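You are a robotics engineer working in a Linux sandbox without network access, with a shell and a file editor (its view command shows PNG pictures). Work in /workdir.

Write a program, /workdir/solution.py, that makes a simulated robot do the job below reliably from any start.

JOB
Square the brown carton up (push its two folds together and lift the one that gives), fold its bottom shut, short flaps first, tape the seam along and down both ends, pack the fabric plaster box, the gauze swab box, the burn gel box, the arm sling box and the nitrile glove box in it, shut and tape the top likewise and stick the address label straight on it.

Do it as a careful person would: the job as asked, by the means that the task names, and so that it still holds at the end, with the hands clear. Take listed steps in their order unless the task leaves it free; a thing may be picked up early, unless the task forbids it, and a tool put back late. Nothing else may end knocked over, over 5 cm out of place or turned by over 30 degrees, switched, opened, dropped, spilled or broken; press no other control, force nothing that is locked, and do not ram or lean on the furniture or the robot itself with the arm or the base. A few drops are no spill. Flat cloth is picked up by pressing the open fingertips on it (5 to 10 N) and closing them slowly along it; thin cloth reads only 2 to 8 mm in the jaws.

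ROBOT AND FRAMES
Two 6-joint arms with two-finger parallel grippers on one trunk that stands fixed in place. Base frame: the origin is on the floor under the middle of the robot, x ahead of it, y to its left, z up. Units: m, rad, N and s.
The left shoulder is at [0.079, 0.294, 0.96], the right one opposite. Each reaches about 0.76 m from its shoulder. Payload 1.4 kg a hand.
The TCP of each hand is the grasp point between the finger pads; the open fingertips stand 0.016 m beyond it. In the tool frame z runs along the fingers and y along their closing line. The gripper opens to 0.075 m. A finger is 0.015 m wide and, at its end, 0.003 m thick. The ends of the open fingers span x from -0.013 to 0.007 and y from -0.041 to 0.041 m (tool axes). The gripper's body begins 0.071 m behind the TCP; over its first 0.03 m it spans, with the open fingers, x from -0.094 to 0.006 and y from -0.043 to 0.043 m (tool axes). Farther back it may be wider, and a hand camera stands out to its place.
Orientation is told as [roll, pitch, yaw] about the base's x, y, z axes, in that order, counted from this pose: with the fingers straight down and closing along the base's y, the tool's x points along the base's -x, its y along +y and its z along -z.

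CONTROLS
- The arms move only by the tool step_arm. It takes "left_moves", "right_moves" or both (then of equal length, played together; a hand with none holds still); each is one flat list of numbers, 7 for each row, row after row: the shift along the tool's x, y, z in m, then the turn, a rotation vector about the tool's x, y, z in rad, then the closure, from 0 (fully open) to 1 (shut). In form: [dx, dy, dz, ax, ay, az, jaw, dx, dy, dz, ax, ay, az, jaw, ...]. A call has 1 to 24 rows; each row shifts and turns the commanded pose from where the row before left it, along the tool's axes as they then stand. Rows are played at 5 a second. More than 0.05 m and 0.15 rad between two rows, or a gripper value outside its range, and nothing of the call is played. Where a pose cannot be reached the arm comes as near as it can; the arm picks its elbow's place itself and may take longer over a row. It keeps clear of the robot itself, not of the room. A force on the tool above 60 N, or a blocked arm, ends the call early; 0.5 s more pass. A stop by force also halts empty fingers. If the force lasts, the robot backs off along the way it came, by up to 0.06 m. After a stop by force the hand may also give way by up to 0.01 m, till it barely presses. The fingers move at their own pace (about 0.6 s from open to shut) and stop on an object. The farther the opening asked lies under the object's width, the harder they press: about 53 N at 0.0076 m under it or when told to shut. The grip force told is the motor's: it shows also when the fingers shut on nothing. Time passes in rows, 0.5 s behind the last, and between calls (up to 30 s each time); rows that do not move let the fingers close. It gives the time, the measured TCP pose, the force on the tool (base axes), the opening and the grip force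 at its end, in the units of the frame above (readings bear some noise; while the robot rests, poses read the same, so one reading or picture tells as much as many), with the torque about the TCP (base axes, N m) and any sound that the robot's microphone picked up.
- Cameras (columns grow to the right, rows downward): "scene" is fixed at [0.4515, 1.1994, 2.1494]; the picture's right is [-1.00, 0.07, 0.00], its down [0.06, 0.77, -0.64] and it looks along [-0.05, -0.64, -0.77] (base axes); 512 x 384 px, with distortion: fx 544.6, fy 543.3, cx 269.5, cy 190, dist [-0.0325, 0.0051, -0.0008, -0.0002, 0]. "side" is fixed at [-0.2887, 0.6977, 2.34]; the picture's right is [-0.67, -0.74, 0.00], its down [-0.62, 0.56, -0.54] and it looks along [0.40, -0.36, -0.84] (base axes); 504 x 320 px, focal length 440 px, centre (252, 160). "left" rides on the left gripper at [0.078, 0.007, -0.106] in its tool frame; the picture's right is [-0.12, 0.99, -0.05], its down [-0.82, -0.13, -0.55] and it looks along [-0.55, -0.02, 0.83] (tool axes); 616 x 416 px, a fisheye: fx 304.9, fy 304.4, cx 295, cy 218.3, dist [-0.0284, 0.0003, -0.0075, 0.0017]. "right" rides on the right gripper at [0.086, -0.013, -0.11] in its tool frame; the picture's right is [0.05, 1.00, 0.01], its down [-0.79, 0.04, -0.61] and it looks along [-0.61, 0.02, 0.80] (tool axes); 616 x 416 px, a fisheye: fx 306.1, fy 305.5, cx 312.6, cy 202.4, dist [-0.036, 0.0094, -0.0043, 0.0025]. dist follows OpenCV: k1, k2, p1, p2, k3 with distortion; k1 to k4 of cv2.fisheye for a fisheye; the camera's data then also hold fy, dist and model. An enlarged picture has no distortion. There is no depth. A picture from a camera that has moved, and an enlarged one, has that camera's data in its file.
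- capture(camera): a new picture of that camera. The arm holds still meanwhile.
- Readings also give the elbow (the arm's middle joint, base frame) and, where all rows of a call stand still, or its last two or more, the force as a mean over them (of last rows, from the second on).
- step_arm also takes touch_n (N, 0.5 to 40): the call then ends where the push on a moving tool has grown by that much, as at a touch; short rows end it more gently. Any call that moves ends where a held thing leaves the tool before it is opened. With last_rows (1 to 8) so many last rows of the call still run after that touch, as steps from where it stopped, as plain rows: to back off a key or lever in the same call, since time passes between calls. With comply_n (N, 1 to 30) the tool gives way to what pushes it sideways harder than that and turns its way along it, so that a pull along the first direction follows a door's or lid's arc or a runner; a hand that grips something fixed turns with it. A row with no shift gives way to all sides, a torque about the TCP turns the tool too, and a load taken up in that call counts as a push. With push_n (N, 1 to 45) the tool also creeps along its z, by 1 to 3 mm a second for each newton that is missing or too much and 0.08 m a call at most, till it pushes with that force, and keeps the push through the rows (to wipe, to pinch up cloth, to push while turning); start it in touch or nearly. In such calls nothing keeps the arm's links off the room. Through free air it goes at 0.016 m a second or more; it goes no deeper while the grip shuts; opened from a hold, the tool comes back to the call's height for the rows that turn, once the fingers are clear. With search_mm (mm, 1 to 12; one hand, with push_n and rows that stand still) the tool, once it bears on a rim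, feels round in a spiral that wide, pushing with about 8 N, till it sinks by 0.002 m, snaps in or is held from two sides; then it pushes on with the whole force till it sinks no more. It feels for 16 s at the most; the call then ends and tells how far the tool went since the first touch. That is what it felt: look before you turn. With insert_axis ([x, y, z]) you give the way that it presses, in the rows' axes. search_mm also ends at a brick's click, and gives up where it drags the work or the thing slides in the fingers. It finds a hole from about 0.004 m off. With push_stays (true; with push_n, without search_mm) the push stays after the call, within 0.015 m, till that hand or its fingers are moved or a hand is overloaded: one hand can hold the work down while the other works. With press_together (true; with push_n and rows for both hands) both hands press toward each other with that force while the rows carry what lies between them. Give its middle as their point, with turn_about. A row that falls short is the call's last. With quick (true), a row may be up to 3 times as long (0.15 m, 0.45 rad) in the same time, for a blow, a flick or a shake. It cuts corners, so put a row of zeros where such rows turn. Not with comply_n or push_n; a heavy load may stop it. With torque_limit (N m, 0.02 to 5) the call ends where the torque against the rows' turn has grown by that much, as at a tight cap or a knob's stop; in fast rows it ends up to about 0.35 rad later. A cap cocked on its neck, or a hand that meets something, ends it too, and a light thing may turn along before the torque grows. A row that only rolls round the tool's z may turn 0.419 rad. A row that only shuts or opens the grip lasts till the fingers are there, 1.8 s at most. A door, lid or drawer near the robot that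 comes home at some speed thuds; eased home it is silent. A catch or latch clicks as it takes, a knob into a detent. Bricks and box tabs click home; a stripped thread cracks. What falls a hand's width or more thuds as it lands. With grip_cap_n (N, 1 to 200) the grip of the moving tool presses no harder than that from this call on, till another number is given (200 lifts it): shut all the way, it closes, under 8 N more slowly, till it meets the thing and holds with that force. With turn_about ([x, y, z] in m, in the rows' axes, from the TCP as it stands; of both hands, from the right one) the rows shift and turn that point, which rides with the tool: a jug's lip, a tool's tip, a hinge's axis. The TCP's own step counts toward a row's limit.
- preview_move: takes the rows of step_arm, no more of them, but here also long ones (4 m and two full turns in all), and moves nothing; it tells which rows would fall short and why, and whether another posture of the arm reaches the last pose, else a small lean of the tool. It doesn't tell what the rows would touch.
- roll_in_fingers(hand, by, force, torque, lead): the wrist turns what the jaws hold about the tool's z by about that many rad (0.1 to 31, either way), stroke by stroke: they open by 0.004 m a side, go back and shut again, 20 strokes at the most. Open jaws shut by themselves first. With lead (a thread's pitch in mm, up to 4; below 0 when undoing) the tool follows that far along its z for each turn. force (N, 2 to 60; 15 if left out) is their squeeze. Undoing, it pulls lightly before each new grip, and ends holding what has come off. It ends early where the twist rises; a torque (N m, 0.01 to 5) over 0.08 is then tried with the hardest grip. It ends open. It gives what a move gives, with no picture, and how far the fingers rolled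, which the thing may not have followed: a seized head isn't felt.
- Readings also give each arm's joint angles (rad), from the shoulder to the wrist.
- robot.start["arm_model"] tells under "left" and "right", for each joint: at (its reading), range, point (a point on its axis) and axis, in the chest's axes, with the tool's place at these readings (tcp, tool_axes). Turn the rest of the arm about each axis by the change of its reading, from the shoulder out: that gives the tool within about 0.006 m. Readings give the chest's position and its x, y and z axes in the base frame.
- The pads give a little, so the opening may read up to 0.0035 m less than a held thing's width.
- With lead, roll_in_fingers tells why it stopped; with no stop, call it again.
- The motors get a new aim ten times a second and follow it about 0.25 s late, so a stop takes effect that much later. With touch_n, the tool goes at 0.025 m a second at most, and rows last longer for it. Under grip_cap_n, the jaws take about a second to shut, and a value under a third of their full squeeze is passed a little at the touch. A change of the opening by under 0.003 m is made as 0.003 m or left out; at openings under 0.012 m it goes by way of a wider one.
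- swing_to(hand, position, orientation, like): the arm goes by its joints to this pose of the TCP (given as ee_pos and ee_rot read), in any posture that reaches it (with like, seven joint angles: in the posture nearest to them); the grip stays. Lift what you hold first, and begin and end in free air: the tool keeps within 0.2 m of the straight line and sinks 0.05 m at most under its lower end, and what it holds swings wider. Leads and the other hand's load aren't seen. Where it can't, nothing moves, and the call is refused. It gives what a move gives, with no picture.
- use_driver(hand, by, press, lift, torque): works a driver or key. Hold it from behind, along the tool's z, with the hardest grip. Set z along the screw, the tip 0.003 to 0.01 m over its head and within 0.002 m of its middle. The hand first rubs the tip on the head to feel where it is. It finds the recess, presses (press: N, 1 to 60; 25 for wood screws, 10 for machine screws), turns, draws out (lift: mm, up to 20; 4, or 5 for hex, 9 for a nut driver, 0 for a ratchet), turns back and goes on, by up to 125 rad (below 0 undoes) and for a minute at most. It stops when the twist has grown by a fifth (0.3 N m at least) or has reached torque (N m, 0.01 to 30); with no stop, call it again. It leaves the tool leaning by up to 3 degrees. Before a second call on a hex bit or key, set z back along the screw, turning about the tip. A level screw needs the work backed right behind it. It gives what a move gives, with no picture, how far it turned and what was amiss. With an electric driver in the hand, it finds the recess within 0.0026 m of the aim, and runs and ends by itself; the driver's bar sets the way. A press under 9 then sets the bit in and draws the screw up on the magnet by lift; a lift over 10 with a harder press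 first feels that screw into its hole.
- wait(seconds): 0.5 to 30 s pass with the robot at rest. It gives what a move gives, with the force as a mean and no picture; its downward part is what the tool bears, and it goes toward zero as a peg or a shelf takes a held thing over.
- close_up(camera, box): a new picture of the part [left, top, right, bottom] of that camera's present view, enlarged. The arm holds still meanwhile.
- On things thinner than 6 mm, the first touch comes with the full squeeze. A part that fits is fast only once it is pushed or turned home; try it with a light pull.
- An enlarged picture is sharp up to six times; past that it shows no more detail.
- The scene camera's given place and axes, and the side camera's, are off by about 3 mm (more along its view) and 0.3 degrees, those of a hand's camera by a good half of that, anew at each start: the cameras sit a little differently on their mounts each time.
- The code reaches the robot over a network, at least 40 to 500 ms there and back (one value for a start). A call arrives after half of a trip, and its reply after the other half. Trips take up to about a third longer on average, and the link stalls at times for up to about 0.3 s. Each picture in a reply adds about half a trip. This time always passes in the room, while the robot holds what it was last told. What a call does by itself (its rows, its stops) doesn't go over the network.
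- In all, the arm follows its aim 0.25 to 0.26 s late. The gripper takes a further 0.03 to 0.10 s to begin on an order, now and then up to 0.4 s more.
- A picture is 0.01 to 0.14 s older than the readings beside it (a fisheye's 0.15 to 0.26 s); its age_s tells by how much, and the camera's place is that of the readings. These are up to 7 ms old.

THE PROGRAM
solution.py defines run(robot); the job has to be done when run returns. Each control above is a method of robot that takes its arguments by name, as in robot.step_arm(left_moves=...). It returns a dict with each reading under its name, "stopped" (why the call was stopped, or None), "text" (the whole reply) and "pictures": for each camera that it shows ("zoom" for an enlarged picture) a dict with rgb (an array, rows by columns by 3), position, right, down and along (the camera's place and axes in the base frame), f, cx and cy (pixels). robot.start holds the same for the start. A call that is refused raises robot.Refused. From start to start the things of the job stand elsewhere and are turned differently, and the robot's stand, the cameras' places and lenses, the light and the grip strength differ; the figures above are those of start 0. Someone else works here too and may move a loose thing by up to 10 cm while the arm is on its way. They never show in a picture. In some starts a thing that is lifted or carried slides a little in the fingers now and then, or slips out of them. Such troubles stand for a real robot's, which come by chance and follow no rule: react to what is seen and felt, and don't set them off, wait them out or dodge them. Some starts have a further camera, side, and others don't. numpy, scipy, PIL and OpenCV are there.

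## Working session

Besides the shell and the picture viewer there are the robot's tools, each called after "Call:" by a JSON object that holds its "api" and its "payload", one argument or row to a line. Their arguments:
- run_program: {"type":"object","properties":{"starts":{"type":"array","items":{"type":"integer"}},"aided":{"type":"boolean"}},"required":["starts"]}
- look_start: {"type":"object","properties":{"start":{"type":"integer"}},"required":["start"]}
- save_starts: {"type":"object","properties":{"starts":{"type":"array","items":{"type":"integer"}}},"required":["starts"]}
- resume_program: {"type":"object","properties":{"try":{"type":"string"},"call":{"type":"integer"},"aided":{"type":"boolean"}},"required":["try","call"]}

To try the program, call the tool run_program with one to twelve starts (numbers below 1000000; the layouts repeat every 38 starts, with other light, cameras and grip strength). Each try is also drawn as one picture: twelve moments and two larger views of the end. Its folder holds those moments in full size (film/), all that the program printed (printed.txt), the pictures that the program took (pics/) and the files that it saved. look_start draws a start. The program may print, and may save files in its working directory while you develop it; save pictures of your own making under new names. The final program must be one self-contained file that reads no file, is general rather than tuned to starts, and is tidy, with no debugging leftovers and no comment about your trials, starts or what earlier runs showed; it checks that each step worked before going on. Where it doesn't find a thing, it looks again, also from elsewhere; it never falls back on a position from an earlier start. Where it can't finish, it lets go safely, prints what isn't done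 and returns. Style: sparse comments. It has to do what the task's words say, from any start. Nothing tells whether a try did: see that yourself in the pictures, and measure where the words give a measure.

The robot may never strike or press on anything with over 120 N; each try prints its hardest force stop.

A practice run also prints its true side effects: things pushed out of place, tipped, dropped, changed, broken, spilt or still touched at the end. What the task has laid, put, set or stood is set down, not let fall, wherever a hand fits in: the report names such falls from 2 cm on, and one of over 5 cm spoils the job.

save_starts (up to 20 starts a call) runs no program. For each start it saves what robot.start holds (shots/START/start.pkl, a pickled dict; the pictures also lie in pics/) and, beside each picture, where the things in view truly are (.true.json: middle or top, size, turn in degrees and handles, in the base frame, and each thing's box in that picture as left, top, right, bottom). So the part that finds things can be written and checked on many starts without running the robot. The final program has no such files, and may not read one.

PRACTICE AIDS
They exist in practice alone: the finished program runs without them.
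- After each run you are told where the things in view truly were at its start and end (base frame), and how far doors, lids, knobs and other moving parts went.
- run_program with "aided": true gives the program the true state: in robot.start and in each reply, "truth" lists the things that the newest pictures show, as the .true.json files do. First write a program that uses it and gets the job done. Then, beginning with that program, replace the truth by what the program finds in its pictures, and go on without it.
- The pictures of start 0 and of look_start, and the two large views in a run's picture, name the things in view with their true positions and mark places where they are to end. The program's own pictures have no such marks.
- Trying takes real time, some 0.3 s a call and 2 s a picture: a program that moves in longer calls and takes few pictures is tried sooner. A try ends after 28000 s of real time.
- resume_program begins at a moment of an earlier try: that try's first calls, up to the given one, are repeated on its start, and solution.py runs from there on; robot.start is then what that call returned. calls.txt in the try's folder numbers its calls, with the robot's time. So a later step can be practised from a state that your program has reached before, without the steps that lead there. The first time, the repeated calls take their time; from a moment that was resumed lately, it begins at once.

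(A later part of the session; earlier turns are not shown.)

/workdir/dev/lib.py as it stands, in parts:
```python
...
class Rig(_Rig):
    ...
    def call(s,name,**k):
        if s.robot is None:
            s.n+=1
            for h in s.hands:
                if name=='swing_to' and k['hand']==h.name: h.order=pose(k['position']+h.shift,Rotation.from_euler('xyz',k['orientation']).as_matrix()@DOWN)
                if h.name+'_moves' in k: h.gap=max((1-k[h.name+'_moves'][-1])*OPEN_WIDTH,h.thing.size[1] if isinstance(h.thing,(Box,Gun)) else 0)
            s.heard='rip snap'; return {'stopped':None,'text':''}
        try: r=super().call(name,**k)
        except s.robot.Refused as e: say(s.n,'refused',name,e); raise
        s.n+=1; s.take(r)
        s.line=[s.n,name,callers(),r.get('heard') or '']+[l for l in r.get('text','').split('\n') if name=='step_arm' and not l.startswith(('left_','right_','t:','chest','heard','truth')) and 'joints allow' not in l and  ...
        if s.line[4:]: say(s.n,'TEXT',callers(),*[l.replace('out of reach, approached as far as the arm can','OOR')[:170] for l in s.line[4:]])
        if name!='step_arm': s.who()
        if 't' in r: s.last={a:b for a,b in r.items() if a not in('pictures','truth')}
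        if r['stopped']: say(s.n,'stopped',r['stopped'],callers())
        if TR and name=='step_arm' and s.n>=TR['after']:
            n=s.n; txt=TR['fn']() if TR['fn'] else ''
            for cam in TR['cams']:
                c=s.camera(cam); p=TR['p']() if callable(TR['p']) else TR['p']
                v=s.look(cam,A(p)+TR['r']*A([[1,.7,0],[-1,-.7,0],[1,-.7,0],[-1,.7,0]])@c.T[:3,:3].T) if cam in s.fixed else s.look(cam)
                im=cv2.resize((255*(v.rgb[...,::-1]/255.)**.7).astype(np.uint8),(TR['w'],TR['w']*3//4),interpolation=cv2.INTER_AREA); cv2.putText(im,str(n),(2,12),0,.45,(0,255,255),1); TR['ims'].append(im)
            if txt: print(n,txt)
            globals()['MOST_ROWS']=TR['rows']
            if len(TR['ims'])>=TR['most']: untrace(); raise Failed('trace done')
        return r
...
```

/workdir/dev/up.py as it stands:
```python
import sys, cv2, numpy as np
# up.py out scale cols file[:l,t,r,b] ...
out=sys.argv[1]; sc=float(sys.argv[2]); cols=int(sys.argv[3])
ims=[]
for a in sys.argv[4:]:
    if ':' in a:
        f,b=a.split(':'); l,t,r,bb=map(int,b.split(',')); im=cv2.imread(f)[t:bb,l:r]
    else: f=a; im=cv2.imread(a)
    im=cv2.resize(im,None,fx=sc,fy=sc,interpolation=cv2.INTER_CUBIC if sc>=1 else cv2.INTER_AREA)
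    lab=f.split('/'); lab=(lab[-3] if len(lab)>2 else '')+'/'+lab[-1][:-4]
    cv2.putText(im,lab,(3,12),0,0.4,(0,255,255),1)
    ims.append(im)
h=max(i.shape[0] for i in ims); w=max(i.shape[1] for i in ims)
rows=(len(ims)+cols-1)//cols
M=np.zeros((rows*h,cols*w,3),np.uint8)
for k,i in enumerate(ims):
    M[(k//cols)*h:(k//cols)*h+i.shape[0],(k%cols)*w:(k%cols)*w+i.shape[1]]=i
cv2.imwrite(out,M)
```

```bash
cd /workdir; grep -E "tape gu|TROUBLE|^==" runs/096_start95/log.txt | cut -c1-130 | head -22; echo; cut -c1-170 runs/096_start81/log.txt | grep -E "carton|TROUBLE|^=="; cat src/55_square.py
```

```text
== 0 make room call 66 t=54 real 251 cpu 59
== 1 lay the tape gun ready call 86 t=115 real 301 cpu 63
92 MISS tape gu confirm:172<take:41 scsi 47/9 d 0,0,0/2 ERR [ 39 -25   3]/-3 tilt0
98 SEE tape gu seek:162<find:168 scsi 55/9 d 0,0,0/0 ERR [-5  0  2]/0 tilt0
98 TROUBLE the tape gun is no longer where it was confirm:174<take:41<fetch:116<ready_gun:115<persist:35
114 SEE tape gu confirm:172<take:41 scsi 56/11 d 0,1,0/0 ERR [-5  1  2]/0 tilt0
125 SEE tape gu see_held:181<lay:57 scsi 65/7 d 8,9,-2/-1 ERR [-5 -1  0]/-1 tilt1
137 MISS tape gu confirm:172<take:41 scsi 52/5 d -1,1,0/0 ERR [-6  1  2]/0 tilt0
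143 MISS tape gu seek:162<find:168 scsi 41/16 d -1,1,0/-1 ERR [31  1  2]/-31 tilt0
152 MISS tape gu seek:162<find:168 scsi 40/19 d 0,0,0/0 ERR [32  2  2]/-29 tilt0
161 MISS tape gu seek:162<find:168 scsi 39/17 d 0,1,0/0 ERR [31  1  2]/-31 tilt0
170 MISS tape gu seek:162<find:168 scsi 40/19 d -1,0,0/0 ERR [32  2  2]/-29 tilt0
170 TROUBLE the tape gun is not to be found seek:165<find:168<confirm:172<take:41<fetch:116<ready_gun:115<persist:35
186 MISS tape gu confirm:172<take:41 scsi 53/6 d -1,1,0/0 ERR [-6  1  2]/0 tilt0
192 SEE tape gu seek:162<find:168 scsi 54/6 d 0,1,0/0 ERR [-6  1  2]/0 tilt0
201 SEE tape gu see_held:181<lay:57 sc 63/22 d 0,1,0/0 ERR [-6  1  1]/0 tilt2
== 2 make room call 207 t=241 real 453 cpu 79
== 3 square the carton call 207 t=241 real 453 cpu 79
== 4 make room call 241 t=299 real 506 cpu 81
== 5 stand the carton up call 241 t=299 real 506 cpu 81
== 6 fold the bottom's short flaps call 264 t=344 real 548 cpu 84
== 7 fold the bottom's long flaps call 295 t=402 real 597 cpu 87

== 0 make room call 66 t=60 real 242 cpu 52
== 1 lay the tape gun ready call 108 t=158 real 331 cpu 60
== 2 make room call 130 t=193 real 384 cpu 63
== 3 square the carton call 130 t=193 real 384 cpu 63
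143 SEE carton confirm:172<push_folds:61 sile 46/91 d 0,1,-1/0 sh=2  ERR -6,-1,-1/0 sh2 
164 SEE carton push_folds:88<square:105 scle 29/56 d 9,26,1/1 sh=65 rb=2 ERR 3,-147,0/1 sh2 
175 MISS carton confirm:172<push_folds:61 sile 20/37 d 1,-9,0/0 sh=64 rb=2 ERR 4,-155,0/0 sh2 
183 MISS carton seek:162<find:168 scsirile 20/53 d 1,-2,0/0 sh=64 rb=3 ERR -5,-34,-1/-88 sh2 
192 MISS carton seek:162<find:168 risi 25/45 d 0,-2,0/-1 sh=66 rb=3 ERR 2,-148,1/0 sh2 
202 MISS carton seek:162<find:168 rile 26/46 d -1,4,0/0 sh=66 rb=3 ERR -18,-54,-1/-92 sh2 
209 TROUBLE the carton is not to be found seek:165<find:168<confirm:172<push_folds:61<square:105<square_up:10<persist:35
218 MISS carton 168 scsi 24/54 d -2,-3,0/0 sh=65 fb=5 rb=4 lt=3 rt=2 ERR 1,-150,0/0 sh2 fb=0
224 MISS carton seek:162 scsi 24/54 d 0,-2,0/0 sh=65 bb=2 fb=5 rb=4 bt=-2 lt=7 rt=2 ERR 1,-150,0/0 sh2 lt=0 fb=0
234 SEE carton seek:162 risc 30/57 d -1,0,0/0 sh=65 fb=4 lb=-2 rb=3 bt=-4 ft=-2 lt=5 ERR 0,-146,1/0 sh2 
250 MISS carton confirm:172<push_folds:61 sile 21/36 d 1,-7,0/0 sh=64 fb=5 lb=-2 rb=4 bt=-4 ft=-2 lt=5 ERR 2,-153,0/0 sh2 
257 MISS carton seek:162<find:168 sirile 19/51 d -2,-1,0/0 sh=64 fb=4 rb=4 bt=-5 lt=5 ERR 23,-134,3/-88 sh2 lt=0
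266 MISS carton seek:162<find:168 risi 25/45 d -1,-2,0/0 sh=66 fb=5 rb=4 bt=-4 ft=-2 lt=5 ERR 0,-148,1/0 sh2 fb=0
276 MISS carton seek:162<find:168 rile 25/52 d -2,1,0/1 sh=66 fb=5 rb=4 bt=-4 lt=5 ERR -2,-146,1/1 sh2 fb=0
285 MISS carton seek:162<find:168 rile 25/41 d -2,-2,0/1 sh=66 fb=4 rb=4 bt=-5 lt=4 ERR 19,-133,2/-88 sh2 
285 TROUBLE the carton is not to be found seek:165<find:168<confirm:172<push_folds:61<square:105<square_up:10<persist:35
294 MISS carton 168 scsi 21/47 d 22,-2,0/1 sh=65 fb=7 rb=4 bt=-5 lt=5 ERR 22,-149,1/1 sh2 lt=0 fb=0
300 MISS carton seek:162 scsi 25/54 d 0,-2,0/0 sh=65 fb=6 rb=4 bt=-4 lt=7 ERR 1,-150,0/0 sh2 lt=0 fb=0
310 SEE carton seek:162 risi 28/41 d -1,29,0/-2 sh=69 bb=3 lb=-4 rb=5 bt=-10 ft=-5 lt=8 rt=3 ERR -24,14,2/-91 sh2 rb=0 bt=0
314 TROUBLE there is no room to push the carton's folds push_folds:58<square:105<square_up:10<persist:35
FAILED there is no room to push the carton's folds push_folds:58<square:105<square_up:10<persist:35 edge_way:66 x2 [38,-9,30 40,-14,25] far_flap_way:91 x3 [36,-5,40 36,2,


# ---------------------------------------------------------------- squaring the carton

CREASE = 0.35
TIP_THICKNESS = 0.0032


def corner_first(push, side):
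    """Tool axes that lead with the front corner of one fingertip."""
    x, y, z = (ANY_AXES.mT @ push).T * vec(1, side, 1)[:, None]
    return ANY_AXES[(x > 0.15) & (y > 0.15) & (z - 0.14 * y > 0.1)]


def tip_corner(hand, gap):
    return vec(0.007, -hand.side * (gap / 2 + TIP_THICKNESS), 0.016)


def opening_stages(carton):
    """The lying carton as it slides to the right and opens, to a little past square."""
    shears = [carton.shear] + [shear for shear in rad([32, 60, 85, 108]) if shear > carton.shear + 0.2]
    slides = 0.075 * (np.cos(carton.shear) - np.maximum(np.cos(shears), 0))
    return [replace(carton, T=carton.T @ pose(slide * X), shear=shear) for slide, shear in zip(slides, shears)]


def fold_way(hand, stages, room):
    """Poses that keep a fingertip's corner in a fold. At first the other finger rests on the table and sets its height."""
    k, side = (1 - hand.side) // 2, -hand.side
    height = stages[0].folds_at()[k, 2] - stages[0].folds_at()[0, 2] + 0.0035
    height *= height < 0.025
    gap = max(height / 0.45 - 2 * TIP_THICKNESS, 0)
    stations = []
    for stage in stages:
        fold, opposite = stage.folds_at()[[k, 1 - k]]
        axes = corner_first(unit((opposite - fold) * (1, 1, k)), side)
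        if stage is stages[0] and height:
            rise = side * axes[:, 2, 1]
            axes = axes[(rise > 0.3 + 0.2 * (1 - k)) & (rise < 0.6) & (axes[:, 2, 0] < -0.05)]
        stations.append((touching(fold, axes, tip_corner(hand, gap)), eased(room[:1] + stage.blocks(), 0.004) + room[1:] + TRUNK))
    way, cost = best_way(hand, stations, gap, room=0.008)
    return way, k * max(height / (side * way[0][2, 1] + 1e-9) - 2 * TIP_THICKNESS, 0), cost


def push_folds(rig, bench, force, most):
    """Push the folds together, lifting the right one, and bend the carton on to the given shear, since it springs back."""
    left, right = rig.hands
    room, stages = bench.room(Carton), opening_stages(bench.carton)
    along, axes, corners = bench.carton.T[:3, 0], {}, {}

    def aims(n, push, off=0.0, down=0.0, lift=0.0):
        folds = stages[n].folds_at()
        return {hand: [Aim(touching(fold - off * hand.side * along + lift * Z, axes[hand][n], corners[hand]), None,
                           push * hand.side * unit(folds[1] - folds[0]) - down * (fold[2] < bench.table + 0.025) * Z, corners[hand])]
                for hand, fold in zip(rig.hands, folds) if hand in axes}

    for hand in rig.hands:
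        way, gap, cost = fold_way(hand, stages, room)
        axes[hand] = [T[:3, :3] for T in feasible(way, cost, "push the carton's folds")]
        corners[hand] = tip_corner(hand, rig.grip(hand, gap))
        reach(rig, hand, aims(0, 0, 0.008, lift=0.03)[hand][0].T, bench.room(), way=Z)
    stages = opening_stages(bench.confirm(bench.carton))
    rig.move(aims(0, 0, 0.008, lift=0.008), speed=0.05)
    for hand in rig.hands:
        rig.settle(hand, 0.002)
    rig.move(aims(0, 0, 0.008, 4), speed=0.03)
    for n, stage in enumerate(stages):
        lever = LENGTH * WIDTH * np.sin(stage.shear) / norm(np.subtract(*stage.folds_at()))
        push = force if stage.shear < rad(40) else CREASE / lever
        if n == 0:
            rig.move(aims(0, 0.4 * push, 0, 3), speed=0.02)
        rig.move(aims(n, push, lift=0.003 * (n > 0)), speed=0.06 if n else 0.02)

    last = stages[-1]
    hinge, fold = at(last.T, (LENGTH / 2, WIDTH / 2, 0)), at(right.goal.T, corners[right])

    def bent(shear, down):
        place = hinge + turn(last.T[:3, 2], last.shear - shear) @ (fold - hinge)
        return Aim(touching(place, axes[right][-1], corners[right]), None, -down * (Z + 0.2 * along), corners[right])

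    bench.note(replace(last, shear=rad(88)))
    rig.go(right, bent(rad(115), 5), speed=0.04)
    rig.go(left, left.goal.T)
    withdraw(rig, left, room + replace(last, shear=rad(135)).blocks(), way=0.3 * Z - along)
    rig.go(right, bent(rad(125), 4), bent(most, 5), speed=0.04, rest=12)
    rig.go(right, bent(rad(120), 1.5), bent(rad(105), 1), bent(rad(90), 0), speed=0.04)
    withdraw(rig, right, bench.room(), way=Z + along)
    stand_clear(rig, bench)
    bench.find(bench.carton, *stages[-3::-1], spread=doubt(0.012, 0.12))


def shift_flat(rig, bench, goal):
    """Push the flat carton to the right and away from the robot, as far as it lies short of a place."""
    for axis in (0, 2):
        way, (first, second) = bench.carton.T[:3, axis], bench.carton.folds_at()
        lacking = (goal - bench.carton.T[:3, 3]) @ way
        if lacking > 0.015:
            spot = (first if axis == 0 else (first + second) / 2 - (LONG_PIVOT + FLAP) * way) - 0.012 * way
            overhangs = bench.margin(spot) < 0.01
            shove(rig, bench, bench.carton, vec(*spot[:2], bench.table + 0.004 * overhangs), (lacking + 0.008) * way, 2 * (not overhangs), 0.5)


def square(rig, bench):
    force, most = 14.0, rad(136)
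    for _ in range(4):
        push_folds(rig, bench, force, most)
        if bench.carton.shear > rad(82):
            return
        if bench.carton.shear > rad(68):
            most = min(most + 1.2 * (FLAT - bench.carton.shear), rad(155))
        else:
            force += 3
    raise Failed("the carton does not stay square")
```

```bash
cd /workdir; dev/who 096_start81 144 156 | cut -c1-140; cat > dev/t_stat.py <<'E'
import re,glob,sys,numpy as np
D={}
for f in sum((glob.glob(f'/workdir/runs/{r}*/log.txt') for r in sys.argv[1:]),[]):
    for l in open(f):
        m=re.match(r'\d+ (SEE|MISS) (.{4}).* (\d+)/(\d+) d .*ERR \[?\s*(-?\d+)[, ]+(-?\d+)[, ]+(-?\d+)\]?/(-?\d+)',l)
        if m:
            e=np.abs([int(x) for x in m.groups()[4:]]); k=m[2] if m[2] in('cart','tape','addr','labe') else 'box'
            D.setdefault((k,bool(e[:3].max()<=13 and e[3]<=8)),[]).append((int(m[3]),int(m[4])))
for k,v in sorted(D.items()): v=np.array(v); print(k,len(v),'support',np.percentile(v[:,0],[0,3,10,50,90,97,100]).astype(int),'share',np.percentile(v[:,1],[0,3,10,50,90,100]).astype(int))
E
dev/py t_stat.py 087 096 091; python3 dev/up.py view/a.png 1 2 runs/096_start95/fit/137.jpg:0,0,720,270 runs/096_start81/fit/143.jpg:0,0,720,270
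```

```text
144 push_folds:62 l[323 245 762] g0.0 F[0. -0.1 -0.2] e[6 1 1] r[339 -169 768] g15.9 F[0.1 0.3 -0.3] e[0 0 0]
145 push_folds:64 l[334 248 764] g0.0 F[-0.4 1.1 1.5] e[-5 -2 -1]
146 push_folds:64 l[326 244 762] g0.0 F[0.4 -0.5 -0.3] e[3 1 1]
147 push_folds:64 l[331 246 764] g0.0 F[0.2 -0.8 -1. ] e[-2 0 -1]
148 push_folds:65 l[330 250 753] g0.0 F[-0.2 -0.2 1.9] e[-1 -5 2] r[332 -173 759] g15.6 F[-0.9 -0.6 3.5] e[8 3 2]
149 push_folds:70 l[321 226 758] g0.0 F[0.6 -0.4 -1.7] e[9 12 -3] r[331 -172 758] g16.4 F[-3.3 -11.5 11.6] e[8 11 3]
150 push_folds:71 l[311 195 780] g0.0 F[0.9 -1.5 -2.4] e[20 45 -28] r[339 -101 792] g15.9 F[1.5 3.2 -4.8] e[2 -63 -36]
151 push_folds:71 l[316 182 791] g0.0 F[-0.3 0.4 -0.9] e[16 46 -37] r[328 -95 861] g15.9 F[0.2 1.2 -1.3] e[13 -58 -28]
152 push_folds:71 l[332 186 771] g0.0 F[0.2 0.2 0.7] e[-1 15 -14] r[335 -109 892] g15.9 F[0.9 1.5 -2.9] e[3 -15 -5]
153 push_folds:71 l[331 164 762] g0.0 F[0.7 -1. -0.7] e[2 8 -8] r[334 -84 907] g15.9 F[0.4 0.6 -1.5] e[3 -9 0]
154 push_folds:71 l[331 157 762] g0.0 F[0.7 -1.1 0. ] e[2 8 -8] r[331 -34 899] g15.9 F[0.5 1.1 -1.9] e[4 -7 2]
155 push_folds:81 r[322 -31 877] g15.9 F[0.8 1.2 -1.5] e[11 9 18]
156 push_folds:82 l[331 158 762] g0.0 F[0.2 -1.2 2.9] e[1 7 -8]
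('box', False) 1 support [31 31 31 31 31 31 31] share [10 10 10 10 10 10]
('box', True) 94 support [37 50 57 70 76 80 82] share [ 0  0  8 38 65 76]
('cart', False) 37 support [ 8  9 15 25 26 28 30] share [11 11 26 48 61 62]
('cart', True) 184 support [36 40 43 49 54 57 60] share [26 30 37 59 77 91]
('tape', False) 14 support [38 38 39 41 46 49 51] share [ 9 10 14 17 53 62]
('tape', True) 84 support [26 40 44 57 65 67 69] share [ 5  6 13 49 79 88]
```

View /workdir/view/a.png

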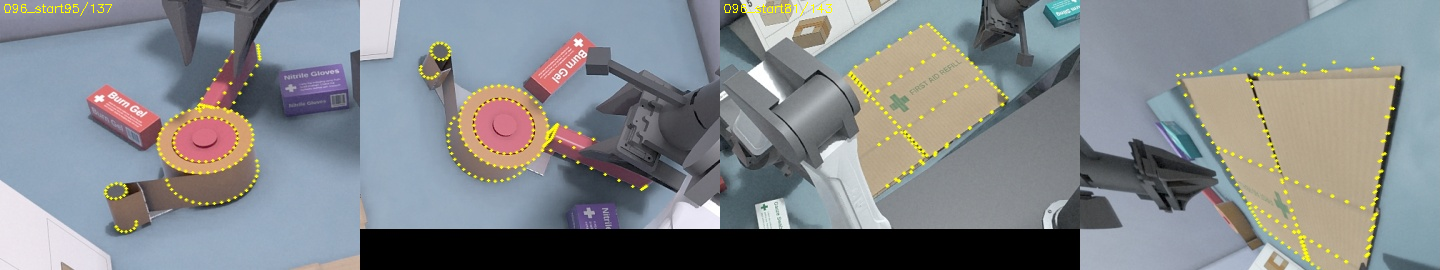

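```bash
cd /workdir; for r in 096_start76 096_start45 096_start109 096_start95 096_start98; do echo $r; grep -E "push_folds:(65|70|71)" runs/$r/who.txt | sed -E 's/step_arm //; s/<square.*  / /; s/ +/ /g; s/\[ /[/g' | awk '/:65/{c=0} c++<3' | cut -c1-140; done
```

```text
096_start76
152 push_folds:65 3.1] e[2 3 2]
153 push_folds:70 3.5] e[3 0 1]
154 push_folds:71 -1.3] e[0 0 1]
096_start45
123 push_folds:65 3]
124 push_folds:70 3.3] e[4 1 2]
125 push_folds:71 -2.4] e[5 3 3]
096_start109
123 push_folds:65 3.1] e[6 0 3]
124 push_folds:70 7.9] e[6 7 3]
125 push_folds:71 -0.6] e[4 6 4]
096_start95
225 push_folds:65 5.1] e[8 0 2]
226 push_folds:70 2]
227 push_folds:71 3. ] e[7 0 3]
096_start98
140 push_folds:65 5]
141 push_folds:70 3]
142 push_folds:71 0.4 -2.5] e[53 -82 -18]
179 push_folds:65 4.7] e[5 1 1]
180 push_folds:70 1]
181 push_folds:71 -3.5] e[8 0 3]
```

```bash
cd /workdir; cat dev/who; for a in "76 152" "45 123" "109 123" "95 225" "98 140" "98 179"; do set -- $a; echo $1 $(grep -B0 "confirm:172<push_folds" runs/096_start$1/log.txt | sed 's/.*ERR//'); dev/who 096_start$1 $2 $(($2+2)) | cut -c18-140; done
```

```text
#!/bin/sh
awk -v a=$2 -v b=$3 '$1>=a && $1<=b' /workdir/runs/$1/who.txt | grep -v "close_up\|capture" | sed 's/step_arm //;s/<[^ ]*//;s/out of reach, approached as far as the arm can/OOR/;s/\[ */[/g;s/  */ /g' | cut -c1-${4:-170}
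76 -5,-1,3/0 sh2
 l[359 215 754] g0.0 F[-1.1 1. 3.7] e[4 -3 2] r[509 -180 758] g15.6 F[-0.6 -0.5 3.1] e[2 3 2]
 l[364 200 756] g0.0 F[-0.7 2. -1.3] e[2 5 0] r[504 -170 758] g15.6 F[0.7 -5.9 3.5] e[3 0 1]
 l[364 202 754] g0.0 F[-2.9 9.5 -6.3] e[2 2 3] r[508 -170 759] g14.8 F[6.1 -12.2 -1.3] e[0 0 1]
45 -4,-2,2/0 sh2
 l[485 -11 756] g0.0 F[-0.6 0.6 3.8] e[3 -3 4] r[379 -413 761] g16.7 F[-0.1 0.4 2.7] e[6 -3 3]
 l[477 -28 757] g0.0 F[1. 3.6 1. ] e[9 6 3] r[382 -409 763] g16.3 F[-2. -5.9 3.3] e[4 1 2]
 l[481 -26 756] g0.0 F[4.1 11.2 -4.1] e[5 4 4] r[382 -411 761] g15.6 F[-2.6 -14.1 -2.4] e[5 3 3]
109 -5,0,1/0 sh2
 l[425 102 763] g0.0 F[-0.4 0. 3.2] e[2 -3 3] r[380 -315 768] g20.8 F[-0.7 -0.1 3.1] e[6 0 3]
 l[418 81 764] g0.0 F[0.6 1.2 -1.6] e[8 10 1] r[380 -314 768] g20.5 F[-3. -8.7 7.9] e[6 7 3]
 l[421 87 762] g0.0 F[1.8 10.9 -4.7] e[5 4 4] r[382 -313 767] g19.4 F[-2.1 -15.5 -0.6] e[4 6 4]
95 -5,0,2/0 sh2
 l[386 132 757] g0.0 F[-0.7 1.2 4.2] e[3 -5 3] r[322 -286 762] g24.6 F[-1.1 -0.9 5.1] e[8 0 2]
 l[382 117 758] g0.0 F[0.7 3.4 -0.3] e[7 3 2] r[323 -277 762] g24.3 F[-2.6 -7.4 7.9] e[9 -2 2]
 l[388 119 758] g0.0 F[3.5 10.7 -5.7] e[1 1 2] r[324 -279 761] g23.7 F[-3.1 -15.7 3. ] e[7 0 3]
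98 -7,1,7/0 sh2 -- -9,0,5/0 sh2
 l[337 11 758] g0.0 F[-0.9 0.9 3.9] e[7 -5 4] r[408 -403 762] g15.6 F[-0. 0.3 1.6] e[6 -1 5]
 l[347 -21 772] g0.0 F[1. -0.7 -2.6] e[-2 19 -11] r[397 -376 762] g15.9 F[1.6 -1.3 -2.1] e[16 -20 3]
 l[364 -79 828] g0.0 F[2. -3.3 -3.4] e[-19 81 -71] r[361 -316 778] g15.9 F[0.6 0.4 -2.5] e[53 -82 -18]
98 -7,1,7/0 sh2 -- -9,0,5/0 sh2
 l[350 88 757] g0.0 F[-3.5 4. 9.3] e[6 -5 2] r[361 -333 763] g21.6 F[-1.7 -1. 4.7] e[5 1 1]
 l[351 78 756] g0.0 F[-2.3 8.7 5. ] e[5 -2 3] r[358 -321 763] g21.4 F[-0.6 -6.8 2.9] e[7 -3 1]
 l[354 82 755] g0.0 F[-0.8 17.6 -2.3] e[2 -6 5] r[357 -323 761] g20.7 F[1.3 -16.4 -3.5] e[8 0 3]
```

```bash
cd /workdir; grep -E " stopped stopped|SOUND" runs/08[3-9]*/log.txt runs/09*/log.txt | grep -v "SOUND snap\|blocked" | sed 's/runs.//; s/.log.txt//; s/; the commanded pose is now the measured one//; s/stopped stopped//' | cut -c1-150; n=$(grep -m1 TROUBLE runs/087_start43/log.txt | cut -d' ' -f1); dev/who 087_start43 $((n-4)) $((n+2)) 140;  dev/who 096_start98 203 208 140; cat src/75_pack.py src/80_label.py
```

```text
087_start38:457  in row 9 (right hand): the held thing left the tool travel:139<hover:162<lay:56
087_start43:162  in row 8 (right hand): the held thing left the tool stand_up:173<stand:207
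087_start45:77 SOUND crack
087_start45:447 SOUND crack
096_start95:252  in row 6 (right hand): the held thing left the tool stand_up:173<stand:207
096_start98:205  in row 6 (right hand): the held thing left the tool stand_up:173<stand:207
160 travel:139 r[210 10 948] g60.1 F[-0.4 -0. 0.2] e[1 0 1]
161 reach:167 r[259 30 897] g60.1 F[-0.1 -0.1 0.3] e[0 0 1]
162 stand_up:173 stopped in row 8 (right hand): the held thing left the tool; the commanded pose is now the measured one r[278 34 940] g12.4
164 let_go:145 l[147 437 1031] g0.0 F[-0.5 -0.8 1.9] e[0 -1 -4] r[282 34 944] g13.9 F[-0.1 -0.4 1.9] e[-4 0 -4]
203 reach:179 r[274 -135 898] g59.8 F[0.1 -0.2 -0.4] e[1 2 2]
204 reach:180 r[274 -134 899] g59.8 F[-0.2 -0. 0. ] e[0 0 1]
206 stand_up:173 r[282 -134 925] g14.3 F[-0.2 -0.3 0.2] e[0 0 -1]
206 stand_up:173 r[282 -134 925] g14.3 F[-0.2 -0.3 0.2] e[0 0 -1]
207 pinch_card:186 r[286 -134 932] g3.0 F[0.9 -0.2 2.4] e[-4 1 -8]


# ---------------------------------------------------------------- packing

FLOOR = -0.0965
QUARTERS, ON_TOP = list(product((-1, 1), repeat=2)), (0, 0)


def slot_pose(box, mouth, slot, packed):
    """In a quarter of the carton's floor, or across the middle on top of the packed boxes."""
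    along, out = slot
    up = FLOOR + box.size[2] / 2 + (0 if along else max(other.size[2] for other in packed))
    return pose(mouth.place(along * (box.size[0] / 2 + 0.009), out * 0.032, up), aim(Z, mouth.along if along else mouth.out))


def packing_costs(rig, box, mouth, slot, packed):
    """Poses in which a box may be let go in a slot, and their costs."""
    (along, out), place = slot, slot_pose(box, mouth, slot, packed)[:3, 3]
    if along:
        places = np.array([pose(place + (0.024 * lean + lift) * Z, turn(Z, yaw) @ turn(mouth.along, -out * lean) @ aim(Z, mouth.along))
                           for (lean, lift), yaw in product(((0.15, 0), (0.3, 0), (0.2, 0.006), (0.2, 0.011)), (0, -0.15, 0.15))])
    else:
        places = np.array([pose(place + off * mouth.out, aim(Z, mouth.out)) for off in (0, -0.022, 0.022)])
    floor = Block(pose(mouth.place(up=FLOOR - 0.01)), vec(0.3, 0.3, 0.02))
    walls = eased([block for key, block in mouth.carton.panels().items() if key[1] != BOTTOM], 0.004)
    costs = grasp_costs(rig, box, places, [floor, *walls, *eased([other.shape()[0] for other in packed], 0.015)], box.size[1] + 0.006)
    return places, costs + 200 * (places[:, 2, 3, None, None] - place[2])


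def pack_one(rig, bench):
    """Pack the box that goes in most easily; the widest ones come last."""
    mouth, plans = Mouth(bench.find(bench.carton)), []
    for box in bench.boxes:
        first = grasp_costs(rig, box, box.T, bench.room(box))
        for slot in [slot for slot in QUARTERS if slot not in bench.packed] or [ON_TOP]:
            places, costs = packing_costs(rig, box, mouth, slot, bench.packed.values())
            plans.append((np.min(np.minimum(first, HANDY) + costs) + 20 * (first.min() > 100) + 100 * box.size[1], box, slot, places, costs))
    _, box, slot, places, costs = min(plans, key=lambda plan: plan[0])
    bring(rig, bench, box, places, costs)
    bench.packed[slot] = replace(bench.things.pop(box.name), T=slot_pose(box, mouth, slot, bench.packed.values()))


# ---------------------------------------------------------------- the label

LABEL_PITCH = 0.35


def label_over(place, hold, up, back=0.0):
    """The tool's pose that holds the label over its place, far end down."""
    return shifted(turned(place @ hold, at(place, hold[:3, 3]), place[:3, 1], LABEL_PITCH), up * Z - back * place[:3, 0])


def pressing_pose(hand, bench, spots, obstacles=()):
    """One pose for shut fingertips that suits all the spots on the carton's top."""
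    mouth, axes = Mouth(bench.carton), facing(-Z, 0.9)
    around = [*bench.room(Carton), *TRUNK, *mouth.carton.blocks(*mouth.flaps()), *obstacles]
    cost = sum(unease(hand, touching(spot, axes), around, 0) for spot in spots) + 3 * axes[:, 2, 2]
    return feasible(axes[cost.argmin()], cost.min(), "press the label on")


def plan_label(rig, bench):
    """The hand, its hold, how far it bends the label's free end up, and the label's place: lengthwise in the middle of a long flap."""
    mouth, feeder = Mouth(bench.carton), bench.things[FEEDER.name]
    places = [pose(mouth.place(0, out), aim(Z, way * mouth.along)) for out, way in product((-0.039, 0.039), (-1, 1))]
    over = np.array([label_over(place, pose(-0.045 * X), 0.012) @ pose(0.045 * X) for place in places])
    pitches = vec(0.1, 0.25, 0.4, 0.55)
    bends = turned(pose(), -0.016 * X, Y, pitches)
    taking = sum(grasp_costs(rig, LABEL, feeder.T @ pose(off) @ bends, bench.room(FEEDER) + eased(feeder.blocks()[1:], 0.008))
                 for off in (0 * X, -0.035 * X, vec(-0.05, 0, 0.04))) / 3
    taking = np.where(taking > 33, 1e4, taking + 6 * pitches[:, None, None] ** 2)
    costs = grasp_costs(rig, LABEL, over, bench.room(), 0.008) + taking.min(axis=0)
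    k, hand, hold = feasible(least(costs), costs.min(), "take the label")
    return rig.hands[hand], LABEL.holds()[0][hold], bends[taking[:, hand, hold].argmin()], places[k]


def take_label(rig, bench, hand, hold, bend):
    feeder = bench.things[FEEDER.name]
    make_way(rig, rig.other(hand), bench.room())
    travel(rig, hand, feeder.T @ pose((-0.035, 0, 0.06)) @ bend @ hold, bench.room(), LABEL.opening)
    T = bench.confirm(feeder).T
    rig.go(hand, T @ pose(-0.035 * X) @ bend @ hold, T @ bend @ hold, speed=0.05)
    rig.settle(hand, 0.001)
    rig.grip(hand, 0)
    hand.carry(replace(LABEL, T=T), inv(T @ bend) @ hand.T)
    rig.go(hand, *T @ pose([(-0.015, 0, 0.012), (-0.05, 0, 0.04), (-0.055, 0, 0.08)]) @ bend @ hold, speed=0.025)


def stick_label(rig, bench):
    bench.find(bench.carton)
    hand, hold, bend, place = plan_label(rig, bench)
    other, own = rig.other(hand), inv(bench.carton.T) @ place
    take_label(rig, bench, hand, hold, bend)
    travel(rig, hand, label_over(place, hand.hold, 0.08, -0.017), bench.room())
    place, hold = bench.find(bench.carton).T @ own, hand.hold
    rig.go(hand, label_over(place, hold, 0.06, -0.017), speed=0.04)
    rig.settle(hand)
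    rig.go(hand, *[label_over(place, hold, *step) for step in ((0.05, -0.017), (0.03, -0.006), (0.012, -0.001))], speed=0.02)
    hand.carry()
    spot = at(place, 0.02 * X)
    T = touching(spot, pressing_pose(other, bench, [spot], [hand.obstacle()]))
    reach(rig, other, shifted(T, 0.015 * Z), bench.room(), 0, way=Z)
    rig.go(other, Aim(T, 0, -6 * Z), speed=0.03, rest=2)
    rig.grip(hand, 0.008)
    rig.go(hand, label_over(place, hold, 0.012, 0.015), label_over(place, hold, 0.015, 0.04), speed=0.02)
    withdraw(rig, hand, bench.room(), way=Z - place[:3, 0])
    rig.go(other, T, shifted(T, 0.015 * Z), speed=0.04)
    withdraw(rig, other, bench.room() + [hand.obstacle()], way=Z + place[:3, 0])
    bench.label = own


def press_label(rig, bench):
    """Dab the label down all over; wiping would drag the carton along."""
    place = bench.carton.T @ bench.label
    spots = at(place, [(x, y, 0) for x, y in ((0, 0), (-0.032, 0), (-0.036, 0.02), (-0.036, -0.02), (0.036, -0.02), (0.036, 0.02))])
    hand = min(rig.hands, key=lambda hand: norm(hand.base - place[:3, 3]))
    stand_clear(rig, bench)
    poses = touching(spots, pressing_pose(hand, bench, spots[2:]))
    reach(rig, hand, shifted(poses[0], 0.015 * Z), bench.room(), 0, way=Z)
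    for T in poses:
        rig.go(hand, shifted(T, 0.012 * Z), T, *[Aim(T, 0, -9 * Z)] * 3, T, shifted(T, 0.012 * Z), speed=0.04)
    withdraw(rig, hand, bench.room(), way=Z)
    stand_clear(rig, bench)
    place = bench.find(bench.carton).T @ bench.label
    label = bench.glance(replace(LABEL, T=shifted(place, 0.0015 * Z)))
    if not label or apart(label.T, place)[1] > rad(6):
        raise Failed("the label is not seen to lie straight on the carton")
```

```bash
cd /workdir && ls && wc -l src/* dev/*.py
```

```text
dev
old6
old7
pics
runs
shots
solution.py
src
start0
view
   244 src/00_base.py
   110 src/10_space.py
   290 src/20_rig.py
   133 src/30_calib.py
   129 src/35_fit.py
   192 src/40_plan.py
    55 src/42_survey.py
   201 src/45_things.py
   199 src/47_bench.py
   162 src/50_handling.py
   112 src/55_square.py
   214 src/60_carton.py
   154 src/65_flaps.py
   201 src/70_tape.py
    40 src/75_pack.py
    86 src/80_label.py
   136 src/85_layout.py
    56 src/90_run.py
    25 dev/an.py
    27 dev/an2.py
    65 dev/ba.py
    27 dev/benches.py
    15 dev/data.py
     9 dev/ed.py
    52 dev/kin.py
    28 dev/layouts.py
   217 dev/lib.py
    52 dev/main.py
    65 dev/mot.py
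    15 dev/t.py
    33 dev/t1.py
    17 dev/t2.py
    24 dev/t_cal.py
    17 dev/t_cal2.py
    14 dev/t_dry.py
    33 dev/t_limbs.py
    20 dev/t_map.py
    18 dev/t_see.py
     9 dev/t_stat.py
     5 dev/t_survey.py
    22 dev/t_tape.py
    18 dev/up.py
    40 dev/x_fold.py
    20 dev/x_gun.py
    26 dev/x_label.py
    30 dev/x_tape.py
    37 dev/x_tape1.py
  3694 total
```

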